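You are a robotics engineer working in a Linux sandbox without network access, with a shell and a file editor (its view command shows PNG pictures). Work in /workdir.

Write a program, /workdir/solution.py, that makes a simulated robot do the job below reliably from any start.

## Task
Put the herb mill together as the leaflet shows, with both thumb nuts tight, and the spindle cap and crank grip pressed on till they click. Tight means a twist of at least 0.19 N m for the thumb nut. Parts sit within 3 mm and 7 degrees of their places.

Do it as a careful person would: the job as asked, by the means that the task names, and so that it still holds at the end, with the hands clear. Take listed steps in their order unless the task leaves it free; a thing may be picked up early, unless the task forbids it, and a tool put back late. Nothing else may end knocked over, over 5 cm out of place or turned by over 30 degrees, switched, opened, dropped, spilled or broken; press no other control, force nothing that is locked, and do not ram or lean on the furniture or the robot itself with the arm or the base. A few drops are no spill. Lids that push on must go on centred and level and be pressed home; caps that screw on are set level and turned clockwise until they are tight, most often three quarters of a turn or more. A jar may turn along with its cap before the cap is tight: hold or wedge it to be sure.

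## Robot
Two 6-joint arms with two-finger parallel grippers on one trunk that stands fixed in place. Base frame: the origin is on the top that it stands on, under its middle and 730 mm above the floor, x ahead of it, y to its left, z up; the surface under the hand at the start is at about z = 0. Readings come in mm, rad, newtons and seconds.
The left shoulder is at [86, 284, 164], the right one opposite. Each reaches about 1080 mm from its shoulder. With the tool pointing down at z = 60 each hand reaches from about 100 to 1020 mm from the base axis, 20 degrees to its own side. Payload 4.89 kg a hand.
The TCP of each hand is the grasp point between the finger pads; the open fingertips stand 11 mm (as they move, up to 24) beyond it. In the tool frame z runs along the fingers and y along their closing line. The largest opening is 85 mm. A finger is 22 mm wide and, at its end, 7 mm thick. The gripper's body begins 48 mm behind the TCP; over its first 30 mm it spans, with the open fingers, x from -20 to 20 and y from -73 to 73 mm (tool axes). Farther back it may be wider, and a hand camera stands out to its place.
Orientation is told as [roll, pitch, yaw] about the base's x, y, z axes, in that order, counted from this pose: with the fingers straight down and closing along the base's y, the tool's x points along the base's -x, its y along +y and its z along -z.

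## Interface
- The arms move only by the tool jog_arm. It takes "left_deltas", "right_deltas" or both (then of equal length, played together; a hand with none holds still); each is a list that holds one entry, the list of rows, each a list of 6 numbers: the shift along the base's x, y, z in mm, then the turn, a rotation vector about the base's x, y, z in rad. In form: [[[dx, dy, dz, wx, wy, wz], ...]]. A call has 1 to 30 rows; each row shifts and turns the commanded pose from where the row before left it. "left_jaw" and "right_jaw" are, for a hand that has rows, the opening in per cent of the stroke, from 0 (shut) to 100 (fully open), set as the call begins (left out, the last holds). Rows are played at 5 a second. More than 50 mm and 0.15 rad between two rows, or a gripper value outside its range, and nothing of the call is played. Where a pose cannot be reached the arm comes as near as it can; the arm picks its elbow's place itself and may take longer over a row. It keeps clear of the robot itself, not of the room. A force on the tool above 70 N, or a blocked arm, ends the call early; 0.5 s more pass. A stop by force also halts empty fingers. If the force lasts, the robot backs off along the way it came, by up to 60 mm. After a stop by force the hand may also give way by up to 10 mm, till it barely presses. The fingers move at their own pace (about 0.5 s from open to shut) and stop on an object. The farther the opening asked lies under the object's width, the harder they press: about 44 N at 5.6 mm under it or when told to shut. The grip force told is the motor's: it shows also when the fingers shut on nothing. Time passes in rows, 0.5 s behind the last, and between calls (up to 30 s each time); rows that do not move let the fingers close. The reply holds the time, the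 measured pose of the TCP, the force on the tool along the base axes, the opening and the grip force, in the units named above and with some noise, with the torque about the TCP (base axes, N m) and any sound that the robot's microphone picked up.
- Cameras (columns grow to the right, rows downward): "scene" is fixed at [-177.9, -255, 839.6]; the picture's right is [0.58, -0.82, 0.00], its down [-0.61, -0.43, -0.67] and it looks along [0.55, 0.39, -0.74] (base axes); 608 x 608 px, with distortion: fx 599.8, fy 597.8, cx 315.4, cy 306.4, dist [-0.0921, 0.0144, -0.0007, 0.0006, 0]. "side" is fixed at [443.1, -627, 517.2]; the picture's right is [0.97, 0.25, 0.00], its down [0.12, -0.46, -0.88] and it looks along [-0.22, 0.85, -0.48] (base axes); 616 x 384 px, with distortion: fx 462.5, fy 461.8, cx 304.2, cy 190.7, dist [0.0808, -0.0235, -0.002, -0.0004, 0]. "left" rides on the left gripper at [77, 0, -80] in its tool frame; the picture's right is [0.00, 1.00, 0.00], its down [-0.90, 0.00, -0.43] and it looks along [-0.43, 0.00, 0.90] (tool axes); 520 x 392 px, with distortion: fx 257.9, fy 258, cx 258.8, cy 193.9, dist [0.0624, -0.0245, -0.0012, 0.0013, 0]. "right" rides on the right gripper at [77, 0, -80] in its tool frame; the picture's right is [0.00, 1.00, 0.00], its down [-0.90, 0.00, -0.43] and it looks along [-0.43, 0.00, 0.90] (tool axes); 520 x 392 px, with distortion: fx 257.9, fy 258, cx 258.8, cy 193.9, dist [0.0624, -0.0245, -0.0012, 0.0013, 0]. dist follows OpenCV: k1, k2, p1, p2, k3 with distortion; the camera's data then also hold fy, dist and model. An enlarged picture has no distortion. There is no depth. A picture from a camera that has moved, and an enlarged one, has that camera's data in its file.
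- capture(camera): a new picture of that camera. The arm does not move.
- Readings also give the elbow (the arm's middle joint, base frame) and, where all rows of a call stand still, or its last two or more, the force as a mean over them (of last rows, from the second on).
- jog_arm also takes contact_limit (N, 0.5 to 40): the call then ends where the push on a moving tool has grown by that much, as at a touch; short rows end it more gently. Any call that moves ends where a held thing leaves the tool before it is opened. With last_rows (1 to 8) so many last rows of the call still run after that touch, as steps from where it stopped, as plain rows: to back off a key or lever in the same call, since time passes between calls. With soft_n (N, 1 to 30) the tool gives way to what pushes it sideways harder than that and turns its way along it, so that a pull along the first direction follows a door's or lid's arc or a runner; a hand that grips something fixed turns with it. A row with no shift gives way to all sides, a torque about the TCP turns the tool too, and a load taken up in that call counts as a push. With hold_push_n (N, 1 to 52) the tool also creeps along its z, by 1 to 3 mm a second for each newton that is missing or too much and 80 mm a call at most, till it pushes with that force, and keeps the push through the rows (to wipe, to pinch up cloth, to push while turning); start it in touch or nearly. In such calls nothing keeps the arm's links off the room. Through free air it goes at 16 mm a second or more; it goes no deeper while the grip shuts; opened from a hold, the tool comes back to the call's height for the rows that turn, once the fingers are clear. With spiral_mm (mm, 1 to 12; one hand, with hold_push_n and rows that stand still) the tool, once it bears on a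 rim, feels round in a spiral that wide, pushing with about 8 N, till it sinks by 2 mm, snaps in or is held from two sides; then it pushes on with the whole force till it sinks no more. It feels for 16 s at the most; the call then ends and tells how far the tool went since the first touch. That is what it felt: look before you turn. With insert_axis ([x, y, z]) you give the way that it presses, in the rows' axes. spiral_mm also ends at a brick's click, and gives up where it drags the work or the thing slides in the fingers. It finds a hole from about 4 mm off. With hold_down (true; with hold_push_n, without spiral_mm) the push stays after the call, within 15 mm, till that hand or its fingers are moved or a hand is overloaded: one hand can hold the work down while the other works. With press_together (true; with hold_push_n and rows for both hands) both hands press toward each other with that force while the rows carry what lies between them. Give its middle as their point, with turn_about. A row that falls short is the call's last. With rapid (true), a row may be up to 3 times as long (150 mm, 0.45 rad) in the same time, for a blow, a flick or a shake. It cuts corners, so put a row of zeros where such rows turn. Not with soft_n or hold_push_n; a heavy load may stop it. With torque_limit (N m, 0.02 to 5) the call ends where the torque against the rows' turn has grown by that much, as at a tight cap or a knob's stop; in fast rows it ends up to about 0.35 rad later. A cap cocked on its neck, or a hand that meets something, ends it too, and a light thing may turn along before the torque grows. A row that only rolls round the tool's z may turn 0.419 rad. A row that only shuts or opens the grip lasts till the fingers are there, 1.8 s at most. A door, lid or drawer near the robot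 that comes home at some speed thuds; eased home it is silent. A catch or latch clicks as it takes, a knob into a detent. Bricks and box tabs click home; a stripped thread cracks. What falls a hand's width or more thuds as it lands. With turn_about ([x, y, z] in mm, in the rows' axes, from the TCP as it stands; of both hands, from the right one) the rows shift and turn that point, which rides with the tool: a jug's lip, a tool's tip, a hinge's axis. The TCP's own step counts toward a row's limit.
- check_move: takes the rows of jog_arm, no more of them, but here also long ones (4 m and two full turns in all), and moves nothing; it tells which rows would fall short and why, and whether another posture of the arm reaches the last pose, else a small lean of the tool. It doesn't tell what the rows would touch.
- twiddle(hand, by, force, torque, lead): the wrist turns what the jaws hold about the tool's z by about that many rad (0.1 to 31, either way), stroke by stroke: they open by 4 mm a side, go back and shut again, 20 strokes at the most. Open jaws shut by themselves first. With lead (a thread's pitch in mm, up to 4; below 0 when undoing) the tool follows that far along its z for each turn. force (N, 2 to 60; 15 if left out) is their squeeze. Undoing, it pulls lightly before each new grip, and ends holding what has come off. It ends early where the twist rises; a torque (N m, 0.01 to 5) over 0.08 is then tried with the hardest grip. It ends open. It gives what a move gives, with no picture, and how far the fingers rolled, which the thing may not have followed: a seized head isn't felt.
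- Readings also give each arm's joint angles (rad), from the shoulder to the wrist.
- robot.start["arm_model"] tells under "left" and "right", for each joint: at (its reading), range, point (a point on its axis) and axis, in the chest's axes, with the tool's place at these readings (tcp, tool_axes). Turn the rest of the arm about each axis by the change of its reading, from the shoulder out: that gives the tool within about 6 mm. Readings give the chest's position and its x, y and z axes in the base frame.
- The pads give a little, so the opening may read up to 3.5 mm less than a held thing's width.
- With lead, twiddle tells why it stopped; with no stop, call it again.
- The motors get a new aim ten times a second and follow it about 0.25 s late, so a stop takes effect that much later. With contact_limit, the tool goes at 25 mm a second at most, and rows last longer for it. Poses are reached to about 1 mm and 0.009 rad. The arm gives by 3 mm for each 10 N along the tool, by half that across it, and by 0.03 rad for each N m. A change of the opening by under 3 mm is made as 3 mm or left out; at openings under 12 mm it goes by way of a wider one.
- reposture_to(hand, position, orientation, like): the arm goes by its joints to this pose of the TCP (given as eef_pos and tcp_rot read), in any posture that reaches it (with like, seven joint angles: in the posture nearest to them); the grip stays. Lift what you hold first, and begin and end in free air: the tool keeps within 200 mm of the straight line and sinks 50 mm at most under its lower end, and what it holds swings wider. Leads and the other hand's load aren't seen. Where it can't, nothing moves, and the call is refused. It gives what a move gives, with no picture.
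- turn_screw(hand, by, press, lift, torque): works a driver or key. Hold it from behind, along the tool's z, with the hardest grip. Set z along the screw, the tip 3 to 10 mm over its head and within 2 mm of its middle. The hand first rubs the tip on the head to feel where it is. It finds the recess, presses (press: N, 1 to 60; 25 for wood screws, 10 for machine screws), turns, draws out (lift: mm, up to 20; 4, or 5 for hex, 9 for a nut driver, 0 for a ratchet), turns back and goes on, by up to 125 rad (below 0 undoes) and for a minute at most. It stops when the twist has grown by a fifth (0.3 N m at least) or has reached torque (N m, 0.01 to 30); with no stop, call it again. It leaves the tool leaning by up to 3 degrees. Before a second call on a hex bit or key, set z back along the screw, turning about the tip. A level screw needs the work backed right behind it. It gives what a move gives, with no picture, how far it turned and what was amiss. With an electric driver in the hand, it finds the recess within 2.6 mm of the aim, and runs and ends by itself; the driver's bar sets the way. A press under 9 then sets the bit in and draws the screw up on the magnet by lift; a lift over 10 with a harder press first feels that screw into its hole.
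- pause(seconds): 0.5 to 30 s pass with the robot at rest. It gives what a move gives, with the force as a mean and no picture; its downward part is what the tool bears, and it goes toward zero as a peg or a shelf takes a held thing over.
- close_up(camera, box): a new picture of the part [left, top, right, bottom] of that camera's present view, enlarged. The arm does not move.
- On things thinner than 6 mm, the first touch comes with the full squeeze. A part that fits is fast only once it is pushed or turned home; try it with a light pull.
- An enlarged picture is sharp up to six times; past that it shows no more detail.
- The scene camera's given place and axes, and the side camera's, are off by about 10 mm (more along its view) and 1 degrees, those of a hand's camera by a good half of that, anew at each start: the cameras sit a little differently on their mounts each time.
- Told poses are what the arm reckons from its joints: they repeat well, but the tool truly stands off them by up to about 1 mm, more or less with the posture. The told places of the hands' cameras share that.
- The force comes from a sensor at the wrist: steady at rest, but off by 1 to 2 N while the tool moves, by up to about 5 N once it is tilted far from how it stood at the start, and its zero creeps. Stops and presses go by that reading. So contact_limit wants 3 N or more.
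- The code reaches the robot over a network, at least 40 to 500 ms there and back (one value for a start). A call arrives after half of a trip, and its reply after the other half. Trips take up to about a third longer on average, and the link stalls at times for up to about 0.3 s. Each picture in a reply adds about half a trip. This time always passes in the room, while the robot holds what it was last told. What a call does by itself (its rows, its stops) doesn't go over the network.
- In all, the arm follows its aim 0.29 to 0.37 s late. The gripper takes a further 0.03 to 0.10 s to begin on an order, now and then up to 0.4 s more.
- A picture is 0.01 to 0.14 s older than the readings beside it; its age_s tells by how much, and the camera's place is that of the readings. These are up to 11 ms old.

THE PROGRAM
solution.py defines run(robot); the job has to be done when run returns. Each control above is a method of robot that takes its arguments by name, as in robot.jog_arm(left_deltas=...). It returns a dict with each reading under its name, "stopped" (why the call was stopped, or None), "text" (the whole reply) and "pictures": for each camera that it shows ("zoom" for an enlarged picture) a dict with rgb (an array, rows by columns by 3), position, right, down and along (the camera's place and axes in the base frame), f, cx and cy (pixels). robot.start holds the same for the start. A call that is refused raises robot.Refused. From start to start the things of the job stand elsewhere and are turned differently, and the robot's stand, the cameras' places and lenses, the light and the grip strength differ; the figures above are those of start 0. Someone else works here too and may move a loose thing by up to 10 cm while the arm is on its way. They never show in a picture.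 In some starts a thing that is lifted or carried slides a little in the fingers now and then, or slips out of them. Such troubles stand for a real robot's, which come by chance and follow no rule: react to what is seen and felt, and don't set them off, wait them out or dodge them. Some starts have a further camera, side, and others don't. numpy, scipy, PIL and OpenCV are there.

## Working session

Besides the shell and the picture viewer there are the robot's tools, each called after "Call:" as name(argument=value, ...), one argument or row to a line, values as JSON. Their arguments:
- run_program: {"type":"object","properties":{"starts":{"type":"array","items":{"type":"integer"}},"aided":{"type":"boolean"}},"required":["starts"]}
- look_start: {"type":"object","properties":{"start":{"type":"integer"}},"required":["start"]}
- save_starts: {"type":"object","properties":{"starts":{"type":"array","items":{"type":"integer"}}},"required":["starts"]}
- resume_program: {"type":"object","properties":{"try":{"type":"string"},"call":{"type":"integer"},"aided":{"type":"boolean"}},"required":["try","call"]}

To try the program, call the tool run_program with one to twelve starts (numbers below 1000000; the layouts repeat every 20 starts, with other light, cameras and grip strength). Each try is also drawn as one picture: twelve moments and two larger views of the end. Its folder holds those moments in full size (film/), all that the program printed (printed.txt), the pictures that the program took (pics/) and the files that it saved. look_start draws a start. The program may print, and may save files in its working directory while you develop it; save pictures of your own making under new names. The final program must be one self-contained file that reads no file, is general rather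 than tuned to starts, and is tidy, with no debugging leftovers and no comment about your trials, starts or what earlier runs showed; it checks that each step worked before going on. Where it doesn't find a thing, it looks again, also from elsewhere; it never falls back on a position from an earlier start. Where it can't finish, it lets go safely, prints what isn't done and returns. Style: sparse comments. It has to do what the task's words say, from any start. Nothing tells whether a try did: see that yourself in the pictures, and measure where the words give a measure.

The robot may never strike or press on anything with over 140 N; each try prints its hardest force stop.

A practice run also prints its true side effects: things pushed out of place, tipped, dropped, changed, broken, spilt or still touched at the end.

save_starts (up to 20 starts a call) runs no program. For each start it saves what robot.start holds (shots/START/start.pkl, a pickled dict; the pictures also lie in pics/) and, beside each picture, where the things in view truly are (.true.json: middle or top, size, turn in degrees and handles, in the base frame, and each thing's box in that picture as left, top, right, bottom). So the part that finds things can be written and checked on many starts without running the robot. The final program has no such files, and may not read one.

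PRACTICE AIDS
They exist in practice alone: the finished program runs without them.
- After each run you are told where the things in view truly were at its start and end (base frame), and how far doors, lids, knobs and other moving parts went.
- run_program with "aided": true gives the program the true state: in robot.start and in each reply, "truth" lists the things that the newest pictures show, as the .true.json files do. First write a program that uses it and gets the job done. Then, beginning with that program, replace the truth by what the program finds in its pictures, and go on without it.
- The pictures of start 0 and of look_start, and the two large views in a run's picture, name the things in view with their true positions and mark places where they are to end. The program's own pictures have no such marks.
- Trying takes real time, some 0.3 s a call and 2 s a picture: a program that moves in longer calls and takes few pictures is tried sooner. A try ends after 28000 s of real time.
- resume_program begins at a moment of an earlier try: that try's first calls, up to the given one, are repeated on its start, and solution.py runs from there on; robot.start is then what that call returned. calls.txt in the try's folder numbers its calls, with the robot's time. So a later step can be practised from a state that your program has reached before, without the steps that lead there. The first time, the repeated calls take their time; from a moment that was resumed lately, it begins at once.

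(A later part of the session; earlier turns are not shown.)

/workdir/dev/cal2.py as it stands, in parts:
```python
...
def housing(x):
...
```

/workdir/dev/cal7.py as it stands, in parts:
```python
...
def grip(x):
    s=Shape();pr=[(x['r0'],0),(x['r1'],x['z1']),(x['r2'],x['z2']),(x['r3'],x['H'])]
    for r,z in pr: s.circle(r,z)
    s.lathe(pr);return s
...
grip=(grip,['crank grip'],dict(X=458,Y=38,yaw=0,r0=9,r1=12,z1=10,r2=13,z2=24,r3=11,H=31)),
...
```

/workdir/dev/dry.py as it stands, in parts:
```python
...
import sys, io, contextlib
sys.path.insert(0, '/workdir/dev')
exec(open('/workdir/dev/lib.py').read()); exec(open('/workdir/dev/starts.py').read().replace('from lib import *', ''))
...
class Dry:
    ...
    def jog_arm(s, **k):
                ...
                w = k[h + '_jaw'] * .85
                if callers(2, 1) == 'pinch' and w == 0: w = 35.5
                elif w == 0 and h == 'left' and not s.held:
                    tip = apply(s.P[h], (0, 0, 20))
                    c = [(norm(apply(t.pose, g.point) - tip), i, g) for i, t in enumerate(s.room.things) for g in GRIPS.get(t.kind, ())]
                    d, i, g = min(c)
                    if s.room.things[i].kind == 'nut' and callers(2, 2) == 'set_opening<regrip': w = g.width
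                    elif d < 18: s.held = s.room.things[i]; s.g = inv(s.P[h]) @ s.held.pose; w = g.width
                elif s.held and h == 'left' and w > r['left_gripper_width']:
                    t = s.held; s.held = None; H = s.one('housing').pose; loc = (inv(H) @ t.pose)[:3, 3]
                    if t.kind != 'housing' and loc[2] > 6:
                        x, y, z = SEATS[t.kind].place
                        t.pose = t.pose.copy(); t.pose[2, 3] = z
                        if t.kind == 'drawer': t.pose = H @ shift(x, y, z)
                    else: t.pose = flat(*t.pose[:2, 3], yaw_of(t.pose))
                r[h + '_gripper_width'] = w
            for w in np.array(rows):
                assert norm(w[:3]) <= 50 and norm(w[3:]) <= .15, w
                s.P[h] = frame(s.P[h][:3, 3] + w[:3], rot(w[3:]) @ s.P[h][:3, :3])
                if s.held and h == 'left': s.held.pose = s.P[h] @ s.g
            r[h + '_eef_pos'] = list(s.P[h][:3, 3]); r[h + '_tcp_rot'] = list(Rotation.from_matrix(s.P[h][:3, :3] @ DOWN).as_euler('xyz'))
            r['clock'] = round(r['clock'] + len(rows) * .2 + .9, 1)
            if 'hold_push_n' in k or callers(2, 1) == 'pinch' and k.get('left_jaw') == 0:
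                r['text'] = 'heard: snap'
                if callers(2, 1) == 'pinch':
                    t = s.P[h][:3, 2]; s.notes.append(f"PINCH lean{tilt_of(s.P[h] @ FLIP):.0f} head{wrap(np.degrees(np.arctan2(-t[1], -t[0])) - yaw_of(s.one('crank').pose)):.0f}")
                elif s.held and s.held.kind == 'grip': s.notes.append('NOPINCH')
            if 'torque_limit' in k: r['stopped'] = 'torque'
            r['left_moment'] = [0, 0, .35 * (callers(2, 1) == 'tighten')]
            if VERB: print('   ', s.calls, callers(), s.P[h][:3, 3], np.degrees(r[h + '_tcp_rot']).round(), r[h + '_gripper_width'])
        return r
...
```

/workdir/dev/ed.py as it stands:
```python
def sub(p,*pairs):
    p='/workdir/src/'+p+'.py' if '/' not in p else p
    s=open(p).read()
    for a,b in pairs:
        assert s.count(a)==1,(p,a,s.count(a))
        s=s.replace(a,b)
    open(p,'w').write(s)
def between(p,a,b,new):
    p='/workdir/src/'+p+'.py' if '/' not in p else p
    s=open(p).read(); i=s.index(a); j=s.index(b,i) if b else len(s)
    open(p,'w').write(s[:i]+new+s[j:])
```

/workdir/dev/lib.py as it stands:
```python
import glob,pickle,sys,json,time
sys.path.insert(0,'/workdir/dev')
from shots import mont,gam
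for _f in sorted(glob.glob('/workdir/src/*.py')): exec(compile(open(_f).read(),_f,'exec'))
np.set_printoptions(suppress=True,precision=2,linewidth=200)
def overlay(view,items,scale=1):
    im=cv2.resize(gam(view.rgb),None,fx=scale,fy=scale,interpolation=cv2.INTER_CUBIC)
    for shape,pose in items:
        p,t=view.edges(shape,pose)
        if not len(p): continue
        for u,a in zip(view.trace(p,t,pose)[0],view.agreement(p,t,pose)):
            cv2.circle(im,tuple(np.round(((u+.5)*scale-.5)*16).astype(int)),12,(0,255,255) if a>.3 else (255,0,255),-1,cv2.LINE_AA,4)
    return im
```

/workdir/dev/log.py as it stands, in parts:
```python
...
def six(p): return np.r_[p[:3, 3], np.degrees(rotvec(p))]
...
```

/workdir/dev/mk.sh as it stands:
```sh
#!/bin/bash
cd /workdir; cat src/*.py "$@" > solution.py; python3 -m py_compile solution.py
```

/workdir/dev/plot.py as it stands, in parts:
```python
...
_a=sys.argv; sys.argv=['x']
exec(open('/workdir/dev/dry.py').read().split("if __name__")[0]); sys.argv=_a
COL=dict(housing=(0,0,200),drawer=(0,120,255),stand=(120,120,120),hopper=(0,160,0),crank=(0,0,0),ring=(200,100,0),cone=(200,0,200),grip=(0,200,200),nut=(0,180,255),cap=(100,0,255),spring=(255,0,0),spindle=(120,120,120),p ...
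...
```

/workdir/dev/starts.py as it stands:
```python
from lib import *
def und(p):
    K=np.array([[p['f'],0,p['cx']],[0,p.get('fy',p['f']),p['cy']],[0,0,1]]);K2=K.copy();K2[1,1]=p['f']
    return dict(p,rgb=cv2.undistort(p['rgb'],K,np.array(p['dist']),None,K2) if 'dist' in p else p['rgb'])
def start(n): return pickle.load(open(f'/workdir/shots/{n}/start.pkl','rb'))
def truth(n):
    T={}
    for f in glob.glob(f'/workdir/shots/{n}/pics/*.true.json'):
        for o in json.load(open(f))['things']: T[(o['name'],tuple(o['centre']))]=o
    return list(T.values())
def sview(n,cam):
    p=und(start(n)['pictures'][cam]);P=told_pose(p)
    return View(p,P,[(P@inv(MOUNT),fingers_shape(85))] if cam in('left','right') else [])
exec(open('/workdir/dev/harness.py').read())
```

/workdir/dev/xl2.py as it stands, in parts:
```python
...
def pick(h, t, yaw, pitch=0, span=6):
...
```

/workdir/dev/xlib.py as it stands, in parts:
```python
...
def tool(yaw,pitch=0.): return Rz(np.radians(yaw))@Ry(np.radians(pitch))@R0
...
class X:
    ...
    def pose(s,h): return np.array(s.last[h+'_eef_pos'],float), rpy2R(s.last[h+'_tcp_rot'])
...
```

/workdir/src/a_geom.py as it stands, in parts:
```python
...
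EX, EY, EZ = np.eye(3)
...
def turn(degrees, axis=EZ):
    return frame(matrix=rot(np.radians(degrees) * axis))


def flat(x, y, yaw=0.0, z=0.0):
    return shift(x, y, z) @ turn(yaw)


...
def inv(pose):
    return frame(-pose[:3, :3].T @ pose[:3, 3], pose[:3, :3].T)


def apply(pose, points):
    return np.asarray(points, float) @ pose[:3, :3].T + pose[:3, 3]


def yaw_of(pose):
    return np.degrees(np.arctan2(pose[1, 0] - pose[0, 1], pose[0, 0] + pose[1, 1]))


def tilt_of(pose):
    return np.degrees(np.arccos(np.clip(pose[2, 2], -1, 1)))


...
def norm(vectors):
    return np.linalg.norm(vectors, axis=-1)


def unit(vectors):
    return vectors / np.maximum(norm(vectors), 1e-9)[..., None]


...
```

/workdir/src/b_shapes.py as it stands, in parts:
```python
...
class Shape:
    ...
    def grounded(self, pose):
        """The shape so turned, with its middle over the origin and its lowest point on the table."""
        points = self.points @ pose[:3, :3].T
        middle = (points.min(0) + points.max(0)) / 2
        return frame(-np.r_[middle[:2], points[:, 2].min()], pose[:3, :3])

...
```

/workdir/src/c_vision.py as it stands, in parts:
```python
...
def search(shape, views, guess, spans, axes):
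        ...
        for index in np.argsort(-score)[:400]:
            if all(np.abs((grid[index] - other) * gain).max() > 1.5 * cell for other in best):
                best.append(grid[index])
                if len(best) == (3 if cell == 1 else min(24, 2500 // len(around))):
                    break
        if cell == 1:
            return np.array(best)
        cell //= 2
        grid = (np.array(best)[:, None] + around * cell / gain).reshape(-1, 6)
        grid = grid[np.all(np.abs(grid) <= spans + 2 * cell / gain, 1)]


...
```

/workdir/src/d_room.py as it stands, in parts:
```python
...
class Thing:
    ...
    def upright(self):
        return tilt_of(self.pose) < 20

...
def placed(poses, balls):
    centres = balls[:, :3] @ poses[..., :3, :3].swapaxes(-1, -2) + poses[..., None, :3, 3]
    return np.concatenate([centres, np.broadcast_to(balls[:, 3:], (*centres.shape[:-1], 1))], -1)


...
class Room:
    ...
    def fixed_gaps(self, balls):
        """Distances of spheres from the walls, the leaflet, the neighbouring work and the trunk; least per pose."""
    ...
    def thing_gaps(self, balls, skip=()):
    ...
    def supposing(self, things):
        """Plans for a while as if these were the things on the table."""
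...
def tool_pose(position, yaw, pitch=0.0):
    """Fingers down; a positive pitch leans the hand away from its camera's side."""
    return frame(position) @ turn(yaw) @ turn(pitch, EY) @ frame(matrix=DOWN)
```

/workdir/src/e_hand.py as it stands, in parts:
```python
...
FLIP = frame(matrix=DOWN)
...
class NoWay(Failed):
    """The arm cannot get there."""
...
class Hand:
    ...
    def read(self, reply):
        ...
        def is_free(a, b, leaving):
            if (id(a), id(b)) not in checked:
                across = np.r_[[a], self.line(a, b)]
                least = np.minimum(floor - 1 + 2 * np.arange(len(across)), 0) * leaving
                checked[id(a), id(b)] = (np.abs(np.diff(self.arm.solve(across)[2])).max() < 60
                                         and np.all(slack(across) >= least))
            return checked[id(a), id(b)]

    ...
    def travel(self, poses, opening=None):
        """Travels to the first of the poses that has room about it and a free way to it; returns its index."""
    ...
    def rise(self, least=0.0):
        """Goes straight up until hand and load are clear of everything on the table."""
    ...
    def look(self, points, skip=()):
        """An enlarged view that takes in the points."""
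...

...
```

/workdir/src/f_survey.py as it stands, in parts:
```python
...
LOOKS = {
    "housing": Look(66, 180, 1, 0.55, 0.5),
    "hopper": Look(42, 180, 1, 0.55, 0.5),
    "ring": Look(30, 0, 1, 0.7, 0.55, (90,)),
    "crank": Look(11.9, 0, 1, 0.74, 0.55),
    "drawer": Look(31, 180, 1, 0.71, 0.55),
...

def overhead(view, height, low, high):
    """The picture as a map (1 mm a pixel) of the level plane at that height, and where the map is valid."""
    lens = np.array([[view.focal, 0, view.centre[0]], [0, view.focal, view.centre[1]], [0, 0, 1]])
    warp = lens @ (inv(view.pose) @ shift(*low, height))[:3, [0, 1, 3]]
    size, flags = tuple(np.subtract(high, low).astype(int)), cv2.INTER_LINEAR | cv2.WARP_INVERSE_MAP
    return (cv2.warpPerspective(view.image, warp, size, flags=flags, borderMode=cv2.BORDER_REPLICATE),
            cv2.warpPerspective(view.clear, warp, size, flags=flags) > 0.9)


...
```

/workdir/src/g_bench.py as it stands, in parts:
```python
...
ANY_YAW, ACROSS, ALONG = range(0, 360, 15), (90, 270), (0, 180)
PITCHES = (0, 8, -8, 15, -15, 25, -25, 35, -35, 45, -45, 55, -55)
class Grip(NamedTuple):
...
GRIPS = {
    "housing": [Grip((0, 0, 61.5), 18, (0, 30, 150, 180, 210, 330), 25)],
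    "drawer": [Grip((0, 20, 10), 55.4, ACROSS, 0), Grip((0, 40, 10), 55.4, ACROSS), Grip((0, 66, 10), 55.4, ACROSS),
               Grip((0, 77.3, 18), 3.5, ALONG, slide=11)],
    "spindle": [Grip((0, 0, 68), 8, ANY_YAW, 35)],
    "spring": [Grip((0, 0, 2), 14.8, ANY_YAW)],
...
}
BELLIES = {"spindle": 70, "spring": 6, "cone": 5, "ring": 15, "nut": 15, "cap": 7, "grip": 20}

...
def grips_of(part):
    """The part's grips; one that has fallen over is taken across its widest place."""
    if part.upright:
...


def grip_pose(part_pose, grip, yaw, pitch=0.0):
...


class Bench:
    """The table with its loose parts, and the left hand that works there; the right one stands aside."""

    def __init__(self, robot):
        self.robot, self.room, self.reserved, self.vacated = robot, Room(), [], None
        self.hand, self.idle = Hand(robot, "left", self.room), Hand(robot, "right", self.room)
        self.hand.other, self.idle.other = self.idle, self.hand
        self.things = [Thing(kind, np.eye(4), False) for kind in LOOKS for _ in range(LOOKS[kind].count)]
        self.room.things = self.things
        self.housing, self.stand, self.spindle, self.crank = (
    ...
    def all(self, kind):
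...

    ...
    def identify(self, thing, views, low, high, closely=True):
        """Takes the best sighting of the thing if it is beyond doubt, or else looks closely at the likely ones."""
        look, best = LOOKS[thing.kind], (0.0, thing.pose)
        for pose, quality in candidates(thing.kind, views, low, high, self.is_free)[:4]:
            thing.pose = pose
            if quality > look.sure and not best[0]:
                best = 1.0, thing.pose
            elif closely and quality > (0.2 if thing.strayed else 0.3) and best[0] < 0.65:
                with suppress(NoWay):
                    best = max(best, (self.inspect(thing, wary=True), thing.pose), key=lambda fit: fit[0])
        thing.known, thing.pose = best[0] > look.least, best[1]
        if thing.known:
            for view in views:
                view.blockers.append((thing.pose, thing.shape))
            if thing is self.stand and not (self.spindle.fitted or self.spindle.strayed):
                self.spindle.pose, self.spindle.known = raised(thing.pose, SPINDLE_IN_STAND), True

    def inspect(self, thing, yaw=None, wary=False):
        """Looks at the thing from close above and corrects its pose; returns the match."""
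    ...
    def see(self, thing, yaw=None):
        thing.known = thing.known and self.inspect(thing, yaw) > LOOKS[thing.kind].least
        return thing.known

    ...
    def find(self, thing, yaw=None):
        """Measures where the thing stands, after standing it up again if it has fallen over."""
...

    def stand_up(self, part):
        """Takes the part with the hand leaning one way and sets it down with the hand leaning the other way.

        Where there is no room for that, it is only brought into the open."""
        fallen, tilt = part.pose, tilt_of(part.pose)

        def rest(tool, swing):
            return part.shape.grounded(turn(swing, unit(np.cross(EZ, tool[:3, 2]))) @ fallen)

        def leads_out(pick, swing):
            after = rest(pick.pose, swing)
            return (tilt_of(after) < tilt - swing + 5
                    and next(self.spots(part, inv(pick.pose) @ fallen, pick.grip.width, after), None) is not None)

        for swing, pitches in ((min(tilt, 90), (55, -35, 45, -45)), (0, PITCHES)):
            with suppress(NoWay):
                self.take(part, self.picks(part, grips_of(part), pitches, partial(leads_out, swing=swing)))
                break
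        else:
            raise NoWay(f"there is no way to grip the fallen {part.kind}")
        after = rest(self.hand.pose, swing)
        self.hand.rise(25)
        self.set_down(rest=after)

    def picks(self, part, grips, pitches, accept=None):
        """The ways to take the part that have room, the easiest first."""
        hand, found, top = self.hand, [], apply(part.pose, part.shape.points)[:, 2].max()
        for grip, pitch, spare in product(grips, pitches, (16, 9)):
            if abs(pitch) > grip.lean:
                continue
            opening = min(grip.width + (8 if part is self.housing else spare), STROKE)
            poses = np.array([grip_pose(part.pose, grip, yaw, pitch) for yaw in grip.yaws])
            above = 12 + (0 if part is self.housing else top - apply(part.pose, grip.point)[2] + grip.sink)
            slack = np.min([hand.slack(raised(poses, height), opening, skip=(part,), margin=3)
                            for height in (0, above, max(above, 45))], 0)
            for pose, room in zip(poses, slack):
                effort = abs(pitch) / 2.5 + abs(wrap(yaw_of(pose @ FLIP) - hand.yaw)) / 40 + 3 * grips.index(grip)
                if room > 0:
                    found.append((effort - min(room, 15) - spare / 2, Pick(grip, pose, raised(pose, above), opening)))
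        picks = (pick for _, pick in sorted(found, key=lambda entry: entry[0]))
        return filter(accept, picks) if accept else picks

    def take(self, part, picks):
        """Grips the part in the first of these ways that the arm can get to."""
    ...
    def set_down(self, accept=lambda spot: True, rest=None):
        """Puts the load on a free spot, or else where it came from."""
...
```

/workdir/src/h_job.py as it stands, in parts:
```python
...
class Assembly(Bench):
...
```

```bash
cd /workdir && python3 - <<'E'
import sys; sys.path.insert(0,'/workdir/dev')
from ed import *
between('g_bench','    def stand_up(self, part):','    def picks(self, part, grips',
'''    def rightings(self, part, swing):
        """The ways to take a fallen part from which a swing of the hand by that angle brings it more upright."""
        return self.picks(part, grips_of(part), (55, -35, 45, -45) if swing else PITCHES,
                          lambda pick: tilt_of(swung(part, pick.pose, swing)) < tilt_of(part.pose) - swing + 5)

    def stand_up(self, part):
        """Takes the part with the hand leaning one way and sets it down with the hand leaning the other way.

        Where there is no room for that, it is only brought into the open."""
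        def leads_out(pick):
            spots = self.spots(part, inv(pick.pose) @ part.pose, pick.grip.width, swung(part, pick.pose, swing))
            return next(spots, None) is not None

        def leads_on(spot):
            trial = Thing(part.kind, spot)
            with self.room.supposing([thing for thing in self.things if thing is not part]):
                return trial.upright or next(self.rightings(trial, min(tilt_of(spot), 90)), None)

        for swing in (min(tilt_of(part.pose), 90), 0):
            with suppress(NoWay):
                self.take(part, filter(leads_out, self.rightings(part, swing)))
                break
        else:
            raise NoWay(f"there is no way to grip the fallen {part.kind}")
        rest = swung(part, self.hand.pose, swing)
        self.hand.rise(25)
        self.set_down(leads_on, rest)

''')
sub('g_bench',('''class Bench:
''','''def swung(part, tool, swing):
    """How the part comes to rest if the leaning tool that holds it swings over by that angle."""
    return part.shape.grounded(turn(swing, unit(np.cross(EZ, tool[:3, 2]))) @ part.pose)


class Bench:
'''),
('''        thing.known = thing.known and self.inspect(thing, yaw) > LOOKS[thing.kind].least
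''','''        thing.known = thing.known and self.inspect(thing, yaw) > thing.least
'''),
('''        thing.known, thing.pose = best[0] > look.least, best[1]
''','''        thing.pose = best[1]
        thing.known = best[0] > thing.least
'''))
sub('c_vision',('''        grid = (np.array(best)[:, None] + around * cell / gain).reshape(-1, 6)
        grid = grid[np.all(np.abs(grid) <= spans + 2 * cell / gain, 1)]
''','''        limit = spans + 2 * cell / gain
        grid = (np.array(best)[:, None] + around * cell / gain).reshape(-1, 6).clip(-limit, limit)
'''))
E
python3 - <<'E'
import sys; sys.path.insert(0,'/workdir/dev')
from ed import *
sub('g_bench',('thing.known and self.inspect(thing, yaw) > thing.least','thing.known and is_convincing(thing, self.inspect(thing, yaw))'),
('thing.known = best[0] > thing.least','thing.known = is_convincing(thing, best[0])'))
sub('f_survey',('''def overhead(view''','''def is_convincing(thing, quality):
    return quality > LOOKS[thing.kind].least * (1 if thing.upright else 0.8)


def overhead(view'''))
E
cat > dev/fall.py <<'E'
"""planning-level test of standing fallen parts up: python3 dev/fall.py seeds..."""
import sys
args=sys.argv[1:]; sys.argv=sys.argv[:1]; __name__='x'
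exec(open('/workdir/dev/dry.py').read())
def locate(shape, views, guess, spans, sigmas=None, axes=None): return guess, 0.9
_jog=Dry.jog_arm
def jog(s,**k):
    w=k.pop('left_jaw',None); r=_jog(s,**k)
    if w is not None: r['left_gripper_width']=w*.85 if w else s.width
    return r
Dry.jog_arm=jog
for seed in map(int,args):
    rng=np.random.default_rng(seed); R=Dry(seed%20); A=Assembly(R); room=A.room
    room.far_wall,room.left_wall,room.leaflet=R.room.far_wall-6,R.room.left_wall-6,R.room.leaflet
    pool=list(R.room.things)
    for t in A.things:
        m=[o for o in pool if o.kind==t.kind]
        if m: t.pose,t.known=m[0].pose,True; pool.remove(m[0])
    A.idle.travel([tool_pose(A.idle.arm.shoulder + (x, -60, 90), 0) for x in (330, 400)])
    A.search=lambda thing,yaw=None: None
    out=[]
    for kind in ('nut','cap','grip','cone','spring','ring'):
        part=A.all(kind)[0]; home=part.pose; R.width=GRIPS[kind][0].width
        tilt=rng.choice(LOOKS[kind].falls)
        for _ in range(999):
            part.pose=flat(*rng.normal(A.housing.pose[:2,3],130),rng.uniform(0,360))@part.shape.grounded(turn(tilt,EY))
            b=placed(part.pose,part.shape.balls)
            if room.thing_gaps(b,(part,))>2 and room.fixed_gaps(b)>2 and A.is_free(part.pose[:2,3]) and part.pose[1,3]>-200 and part.pose[0,3]>0: break
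        n=[0]; su=Assembly.stand_up
        def stand(p): n[0]+=1; su(A,p)
        A.stand_up=stand; t=time.process_time(); where=f'{part.pose[0,3]:.0f},{part.pose[1,3]:.0f},y{yaw_of(part.pose):.0f} gap{room.thing_gaps(b,(part,)):.0f},{room.fixed_gaps(b):.0f}'
        try: A.find(part); out.append(f'{kind}{tilt}:{n[0]}({time.process_time()-t:.0f}s)')
        except Failed as e:
            out.append(f'[{kind}{tilt}:{n[0]} FAIL {where} {e} ({time.process_time()-t:.0f}s)]'); A.hand.load=None; A.hand.rise(30)
        part.pose=home
    print(seed,*out,flush=True)
E
(python3 dev/fall.py $(seq 0 9) > /tmp/fa.txt 2>&1 & python3 dev/fall.py $(seq 10 19) > /tmp/fb.txt 2>&1; wait); cat /tmp/fa.txt /tmp/fb.txt
```

```text
Still running in the background as job /tmp/bash_jobs.1000/4d87f1d80356 (pid 12908).
```

```bash
cat /tmp/fa.txt /tmp/fb.txt
```

```text
0 [nut180:1 FAIL 478,-54,y0 gap-4,24 there is no way to grip the fallen nut (1s)] [cap180:4 FAIL 460,241,y0 gap22,42 the cap does not stay upright (69s)] grip76:1(1s) [cone120:1 FAIL 653,72,y83 gap100,-127 there is no way to grip the fallen cone (0s)] [spring90:1 FAIL 507,23,y102 gap21,4 there is no way to grip the fallen spring (0s)] ring90:1(1s)
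1 nut90:2(3s) [cap180:1 FAIL 659,212,y0 gap100,-94 there is no way to grip the fallen cap (1s)] grip90:2(2s) cone120:3(5s) [spring90:1 FAIL 386,-84,y-6 gap-3,111 there is no way to grip the fallen spring (0s)] [ring90:1 FAIL 496,59,y69 gap-9,11 there is no way to grip the fallen ring (0s)]
2 [nut180:1 FAIL 404,-127,y0 gap3,103 there is no way to grip the fallen nut (1s)] [cap90:1 FAIL 383,136,y106 gap8,125 there is no way to grip the fallen cap (0s)] grip76:2(4s) [cone180:4 FAIL 122,24,y0 gap34,58 the cone does not stay upright (80s)] [spring90:4 FAIL 217,242,y-89 gap67,266 the spring does not stay upright (13s)] ring90:1(1s)
3 [nut180:4 FAIL -84,249,y0 gap100,243 the nut does not stay upright (67s)] [cap90:1 FAIL 231,287,y108 gap7,175 there is no way to grip the fallen cap (0s)] [grip76:1 FAIL 271,207,y69 gap-23,131 there is no way to grip the fallen grip (0s)] [cone120:1 FAIL 145,190,y145 gap-3,226 there is no way to grip the fallen cone (0s)] [spring90:1 FAIL 453,-6,y-23 gap100,-19 there is no way to grip the fallen spring (0s)] [ring90:1 FAIL 351,415,y-21 gap78,87 there is no way to grip the fallen ring (0s)]
4 nut180:2(3s) [cap180:4 FAIL 174,197,y0 gap41,256 the cap does not stay upright (88s)] grip90:2(3s) [cone180:4 FAIL 250,206,y0 gap-9,190 the cone does not stay upright (71s)] [spring90:4 FAIL 239,147,y-156 gap53,214 the spring does not stay upright (18s)] [ring90:1 FAIL 712,389,y-139 gap100,-154 there is no way to grip the fallen ring (0s)]
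5 [nut180:1 FAIL 399,29,y0 gap-12,102 there is no way to grip the fallen nut (1s)] [cap180:1 FAIL 332,118,y0 gap-5,158 there is no way to grip the fallen cap (1s)] grip76:1(1s) [cone120:1 FAIL 394,93,y109 gap-30,106 there is no way to grip the fallen cone (0s)] [spring90:4 FAIL 210,53,y143 gap7,217 the spring does not stay upright (23s)] ring90:2(10s)
6 [nut90:1 FAIL 329,458,y88 gap6,114 there is no way to grip the fallen nut (0s)] [cap180:4 FAIL 385,74,y0 gap-0,115 the cap does not stay upright (76s)] grip90:2(3s) cone120:3(6s) [spring90:1 FAIL 376,270,y-117 gap2,121 there is no way to grip the fallen spring (0s)] ring90:2(3s)
10 [nut180:4 FAIL 446,166,y0 gap-5,66 the nut does not stay upright (75s)] [cap180:4 FAIL 237,-21,y0 gap24,237 the cap does not stay upright (75s)] grip76:2(3s) cone120:3(7s) [spring90:4 FAIL 472,241,y-147 gap24,52 the spring does not stay upright (15s)] ring90:2(5s)
11 [nut90:1 FAIL 363,145,y-11 gap-23,114 there is no way to grip the fallen nut (0s)] [cap90:1 FAIL 208,56,y-179 gap1,143 there is no way to grip the fallen cap (0s)] [grip90:1 FAIL 363,169,y-100 gap-26,124 there is no way to grip the fallen grip (0s)] [cone120:1 FAIL 542,246,y11 gap96,-38 there is no way to grip the fallen cone (0s)] [spring90:1 FAIL 424,73,y53 gap-4,72 there is no way to grip the fallen spring (0s)] ring90:2(3s)
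12 [nut180:1 FAIL 340,78,y0 gap-22,163 there is no way to grip the fallen nut (1s)] [cap90:1 FAIL 171,-32,y110 gap10,108 there is no way to grip the fallen cap (0s)] grip90:1(1s) cone120:3(8s) [spring90:4 FAIL 217,125,y56 gap22,256 the spring does not stay upright (18s)] ring90:2(3s)
13 [nut180:4 FAIL 197,28,y0 gap6,135 the nut does not stay upright (142s)] [cap180:1 FAIL 91,227,y0 gap9,237 there is no way to grip the fallen cap (1s)] [grip76:1 FAIL 8,125,y-102 gap37,39 there is no way to grip the fallen grip (0s)] cone120:2(3s) [spring90:1 FAIL 54,236,y138 gap36,239 there is no way to grip the fallen spring (0s)] [ring90:1 FAIL -3,147,y46 gap35,82 there is no way to grip the fallen ring (0s)]
14 nut90:2(4s) [cap180:4 FAIL 417,510,y0 gap77,24 the cap does not stay upright (86s)] grip90:2(3s) [cone180:4 FAIL 190,49,y0 gap60,128 the cone does not stay upright (79s)] [spring90:4 FAIL 275,138,y174 gap25,224 the spring does not stay upright (23s)] [ring90:1 FAIL 349,49,y163 gap-34,160 there is no way to grip the fallen ring (0s)]
```

```bash
cd /workdir && kill -- -$(cat /tmp/bash_jobs.1000/4d87f1d80356/pid); python3 - <<'E'
import sys; sys.path.insert(0,'/workdir/dev')
from ed import *
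sub('g_bench',('"spring": 6, "cone": 5, "ring": 15, "nut": 15, "cap": 7,','"spring": 10.5, "cone": 10.5, "ring": 15, "nut": 15, "cap": 10.5,'))
sub('/workdir/dev/fall.py',('A.is_free(part.pose[:2,3])','norm(part.pose[:2,3]-(60,420))>120'))
E
(timeout 500 python3 dev/fall.py $(seq 0 9) > /tmp/fa.txt 2>&1 & timeout 500 python3 dev/fall.py $(seq 10 19) > /tmp/fb.txt 2>&1; wait); cat /tmp/fa.txt /tmp/fb.txt
```

```text
0 [nut180:4 FAIL 322,126,y0 gap13,159 the nut does not stay upright (72s)] cap180:2(3s) grip90:2(3s) [cone180:4 FAIL 505,315,y0 gap95,3 the cone does not stay upright (60s)] spring90:2(5s) ring90:2(3s)
1 [nut90:1 FAIL 505,140,y-18 gap23,7 there is no way to grip the fallen nut (0s)] [cap180:4 FAIL 163,71,y0 gap4,117 the cap does not stay upright (83s)] [grip76:1 FAIL 447,379,y-136 gap6,101 there is no way to grip the fallen grip (0s)] cone120:3(6s) [spring90:1 FAIL 345,176,y-114 gap12,159 there is no way to grip the fallen spring (0s)] ring90:1(1s)
2 [nut180:4 FAIL 502,268,y0 gap80,18 the nut does not stay upright (55s)] [cap90:1 FAIL 373,162,y-123 gap16,135 there is no way to grip the fallen cap (0s)] grip90:2(3s) [cone180:4 FAIL 73,229,y0 gap100,225 the cone does not stay upright (24s)] [spring90:1 FAIL 412,218,y-128 gap18,103 there is no way to grip the fallen spring (0s)] ring90:1(1s)
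3 nut180:2(3s) cap90:1(1s) [grip76:1 FAIL 207,298,y105 gap8,193 there is no way to grip the fallen grip (0s)] cone120:2(3s) spring90:2(2s) [ring90:1 FAIL 118,-17,y-123 gap52,36 there is no way to grip the fallen ring (0s)]
10 [nut180:4 FAIL 255,-2,y0 gap30,232 the nut does not stay upright (81s)] [cap180:4 FAIL 461,162,y0 gap13,54 the cap does not stay upright (84s)] grip90:1(1s) [cone180:4 FAIL 223,-48,y0 gap24,220 the cone does not stay upright (82s)] spring90:1(1s) ring90:1(1s)
11 nut90:2(6s) cap90:1(1s) [grip76:1 FAIL 254,-71,y-161 gap4,228 there is no way to grip the fallen grip (0s)] [cone180:4 FAIL 266,-129,y0 gap44,206 the cone does not stay upright (81s)] spring90:1(1s) ring90:2(4s)
12 [nut180:4 FAIL 481,185,y0 gap19,42 the nut does not stay upright (73s)] cap90:1(1s) grip76:1(1s) cone120:2(6s) spring90:2(3s) ring90:2(5s)
```

```bash
cd /workdir && cat > /tmp/fd.py <<'E'
src=open('/workdir/dev/fall.py').read().replace("def stand(p): n[0]+=1; su(A,p)","""def stand(p):
            n[0]+=1; print(p.kind,'before',six(p.pose),tilt_of(p.pose))
            sw=min(tilt_of(p.pose),90); L=list(A.rightings(p,sw)); print('  rightings',len(L),[ (round(tilt_of(k.pose@FLIP)),len(list(islice(A.spots(p,inv(k.pose)@p.pose,k.grip.width,swung(p,k.pose,sw)),3)))) for k in L[:6]])
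            su(A,p); print('  after',six(p.pose),tilt_of(p.pose), tilt_of(A.hand.pose@FLIP),flush=True)""").replace("('nut','cap','grip','cone','spring','ring')","('nut',)")
exec(src)
E
grep -n "def six" dev/*.py | head -3; timeout 200 python3 /tmp/fd.py 10
```

```text
dev/cal8.py:4:def six(p): return np.r_[p[:3, 3], np.degrees(rotvec(p))]
dev/harness.py:31:def six(p): return np.r_[p[:3, 3], np.degrees(rotvec(p))]
dev/log.py:10:def six(p): return np.r_[p[:3, 3], np.degrees(rotvec(p))]
nut before [255.37  -1.9   22.   -81.36 160.57   0.  ] 180.0
  rightings 31 [(35, 3), (35, 3), (45, 3), (35, 3), (35, 3), (35, 3)]
  after [159.   110.    12.29  95.01  48.14  95.01] 90.00000000000003 54.99999999999999
nut before [159.   110.    12.29  95.01  48.14  95.01] 90.00000000000003
  rightings 0 []
  after [159.   110.    12.29  95.01  48.14  95.01] 90.00000000000003 7.999999999999981
nut before [159.   110.    12.29  95.01  48.14  95.01] 90.00000000000003
  rightings 0 []
  after [159.   110.    12.29  95.01  48.14  95.01] 90.00000000000003 7.999999999999981
nut before [159.   110.    12.29  95.01  48.14  95.01] 90.00000000000003
  rightings 0 []
  after [159.   110.    12.29  95.01  48.14  95.01] 90.00000000000003 7.999999999999935
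10 [nut180:4 FAIL 255,-2,y0 gap30,232 the nut does not stay upright (86s)]
```

```bash
cd /workdir && python3 - <<'E'
import sys; sys.path.insert(0,'/workdir/dev')
from ed import *
between('g_bench','def grips_of(part):','def grip_pose(',
'''def grips_of(part):
    """The part's grips; one that has fallen over is taken across its widest place, or else by its ends."""
    if part.upright:
        return GRIPS[part.kind]
    belly, length, tilt = (0, 0, BELLIES[part.kind]), part.shape.height, tilt_of(part.pose)
    heading = np.degrees(np.arctan2(part.pose[1, 2], part.pose[0, 2])) - yaw_of(part.pose)
    sink = min(6, apply(part.pose, belly)[2] - 1)
    grips = [Grip(belly, GRIPS[part.kind][0].width, (heading, heading + 180) if tilt < 150 else ANY_YAW, sink=sink)]
    if part.kind in ("nut", "cap", "grip", "ring") and tilt < 150:
        grips.append(Grip((0, 0, length / 2), length, (heading + 90, heading - 90), sink=sink))
    return grips


''')
E
(timeout 500 python3 dev/fall.py $(seq 0 9) > /tmp/fa.txt 2>&1 & timeout 500 python3 dev/fall.py $(seq 10 19) > /tmp/fb.txt 2>&1; wait); cat /tmp/fa.txt /tmp/fb.txt | sed 's/there is no way to grip the fallen [a-z]*/NOWAY/g'
```

```text
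0 nut180:2(5s) cap180:2(9s) [grip90:1 FAIL 459,228,y138 gap16,51 the fingers did not close on the grip (1s)] cone180:2(5s) spring90:2(5s) ring90:2(4s)
1 [nut90:1 FAIL 505,140,y-18 gap23,7 NOWAY (0s)] cap180:2(6s) [grip76:1 FAIL 447,379,y-136 gap6,101 NOWAY (0s)] cone120:3(7s) [spring90:1 FAIL 345,176,y-114 gap12,159 NOWAY (0s)] ring90:1(1s)
2 nut180:2(7s) [cap90:1 FAIL 373,162,y-123 gap16,135 NOWAY (1s)] [grip90:1 FAIL 309,-6,y-27 gap24,167 the fingers did not close on the grip (1s)] cone180:2(4s) [spring90:1 FAIL 412,218,y-128 gap18,103 NOWAY (0s)] ring90:1(1s)
3 nut180:2(4s) cap90:1(1s) [grip76:1 FAIL 207,298,y105 gap8,193 NOWAY (0s)] cone120:2(3s) spring90:2(3s) [ring90:1 FAIL 118,-17,y-123 gap52,36 the fingers did not close on the ring (1s)]
4 nut180:2(9s) cap180:2(7s) [grip76:1 FAIL 137,294,y-35 gap5,274 the fingers did not close on the grip (1s)] cone120:2(5s) spring90:1(1s) ring90:2(4s)
5 nut180:2(8s) cap180:2(7s) [grip90:1 FAIL 167,77,y-46 gap6,121 the fingers did not close on the grip (1s)] cone180:2(5s) spring90:2(3s) ring90:1(1s)
6 nut90:1(1s) cap180:2(6s) [grip76:1 FAIL 427,368,y19 gap22,50 the fingers did not close on the grip (1s)] cone120:3(6s) [spring90:1 FAIL 255,190,y-166 gap6,231 NOWAY (0s)] ring90:2(6s)
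7 nut180:2(14s) cap180:2(9s) grip90:2(11s) [cone180:1 FAIL 367,-114,y0 gap5,140 NOWAY (1s)] spring90:1(1s) ring90:2(7s)
8 nut180:2(8s) cap90:2(6s) grip90:1(1s) cone120:2(6s) spring90:1(1s) [ring90:1 FAIL 294,-175,y43 gap6,177 the fingers did not close on the ring (1s)]
9 nut90:1(1s) cap180:2(5s) grip90:2(4s) cone180:2(3s) spring90:1(1s) ring90:1(1s)
10 nut180:2(6s) cap180:2(8s) grip90:1(1s) cone180:2(9s) spring90:1(1s) ring90:1(1s)
11 nut90:2(10s) cap90:1(1s) [grip76:1 FAIL 254,-71,y-161 gap4,228 the fingers did not close on the grip (1s)] cone180:2(3s) spring90:1(1s) ring90:2(7s)
12 nut180:2(9s) cap90:1(1s) grip76:1(1s) cone120:2(6s) spring90:2(3s) ring90:2(9s)
13 nut180:2(4s) cap180:2(7s) grip76:1(1s) cone180:2(3s) spring90:2(7s) [ring90:1 FAIL 92,26,y-94 gap41,14 the fingers did not close on the ring (1s)]
14 nut90:1(1s) cap180:2(8s) grip90:1(1s) cone180:2(6s) [spring90:1 FAIL 439,-120,y57 gap12,75 NOWAY (0s)] ring90:2(5s)
15 nut180:3(8s) cap180:3(7s) grip90:1(1s) cone120:2(3s) [spring90:1 FAIL 288,22,y-118 gap17,213 NOWAY (0s)] ring90:2(4s)
16 nut180:2(6s) cap180:2(6s) [grip90:1 FAIL 475,192,y100 gap6,39 the fingers did not close on the grip (1s)] cone180:2(5s) spring90:2(3s) [ring90:1 FAIL 483,267,y134 gap6,36 the fingers did not close on the ring (1s)]
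17 nut180:2(7s) cap180:2(6s) grip90:2(6s) cone180:3(8s) [spring90:1 FAIL 326,254,y59 gap4,121 NOWAY (0s)] ring90:2(4s)
18 nut180:2(3s) [cap90:1 FAIL 281,256,y-54 gap4,210 the fingers did not close on the cap (1s)] grip76:1(1s) [cone120:1 FAIL 178,338,y142 gap24,285 NOWAY (0s)] [spring90:1 FAIL 81,177,y-24 gap33,136 NOWAY (0s)] ring90:2(3s)
19 nut180:2(6s) cap90:1(1s) grip90:1(1s) cone180:2(5s) spring90:2(3s) ring90:2(3s)
```

```bash
cd /workdir && (cat dev/drop.py; echo "PLAN = [('cap', 90), ('grip', 90), ('cone', 90), ('spring', 90), ('nut', 180), ('spindle', 90)]") > /tmp/drop1.py; dev/mk.sh dev/log.py /tmp/drop1.py
```

```text
(no output)
```

Call:
run_program(
  starts=[16],
  aided=true,
)

```text
start 16: the program ran to its end; ended at 1394 s after 937 calls; force stops 0; side effects: mailer leaflet was pushed out of place; mailer was pushed out of place; picture: runs/040_start16/film.png
truly, at the start (base frame, mm): mill housing middle [386.0, 161.0, 52.0], turned -90.0 degrees; catch drawer middle [236.0, 187.0, 19.0], turned -138.0 degrees; spindle middle [410.0, 289.0, 59.0], turned -77.0 degrees; burr spring middle [178.0, 45.0, 6.0], turned -15.0 degrees; cone burr middle [376.0, 381.0, 10.0], turned -162.0 degrees; ring burr middle [304.0, 379.0, 15.0], turned -53.0 degrees; hopper middle [379.0, 10.0, 21.0], turned -19.0 degrees; crank middle [100.0, 61.0, 10.0], turned 118.0 degrees; thumb nut middle [153.0, -22.0, 11.0], turned -44.0 degrees; thumb nut middle [209.0, -25.0, 11.0], turned 112.0 degrees; spindle cap middle [168.0, -133.0, 8.0], turned 12.0 degrees; crank grip middle [395.0, -117.0, 16.0], turned 121.0 degrees; leaflet middle [625.0, 50.0, 133.0], turned -89.0 degrees; spindle stand middle [410.0, 289.0, 15.0], turned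 -77.0 degrees; cornflower tea packet middle [460.0, -222.0, 10.0], turned -90.0 degrees; marigold tea packet middle [360.0, -222.0, 10.0], turned -90.0 degrees
truly, at the end (base frame, mm): 
truly, parts that move: cream mailer back wall turns from 90 (shut) to 0 (open) degrees: -0 at the start, -0 to -0 on the way, -0 at the end; cream mailer left back ear turns from 90 (shut) to 0 (open) degrees: 0 at the start, 0 to 0.1 on the way, 0.1 at the end; cream mailer lid turns from 90 (shut) to 0 (open) degrees: -0 at the start, -0 to -0 on the way, -0 at the end; cream mailer left inner wall turns from 90 (shut) to 0 (open) degrees: 0 at the start, 0 to 0 on the way, 0 at the end; cream mailer left wall top turns from 90 (shut) to 0 (open) degrees: 0 at the start, 0 to 0 on the way, 0 at the end; cream mailer left outer wall turns from 90 (shut) to 0 (open) degrees: -0 at the start, -0 to -0 on the way, 0 at the end; cream mailer left lid wing turns from 90 (shut) to 0 (open) degrees: 0 at the start, 0 to 0.1 on the way, 0.1 at the end
Trying again: the cap slipped out of the fingers
cap 90 recovered [  83. -139.    0.]
grip 90 FAILED the grip is nowhere to be seen
cone 90 FAILED the cone is nowhere to be seen
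Trying again: the spring does not stay upright
spring 90 recovered [230.  51.   0.]
nut 180 FAILED the nut slipped out of the fingers
Trying again: there is no way to grip the spindle
Trying again: there is no way to grip the spindle
Trying again: there is no way to grip the spindle
Trying again: there is no way to grip the spindle
Trying again: there is no way to grip the spindle
Trying again: there is no way to grip the spindle
spindle 90 FAILED there is no way to grip the spindle
The herb mill is together.
```

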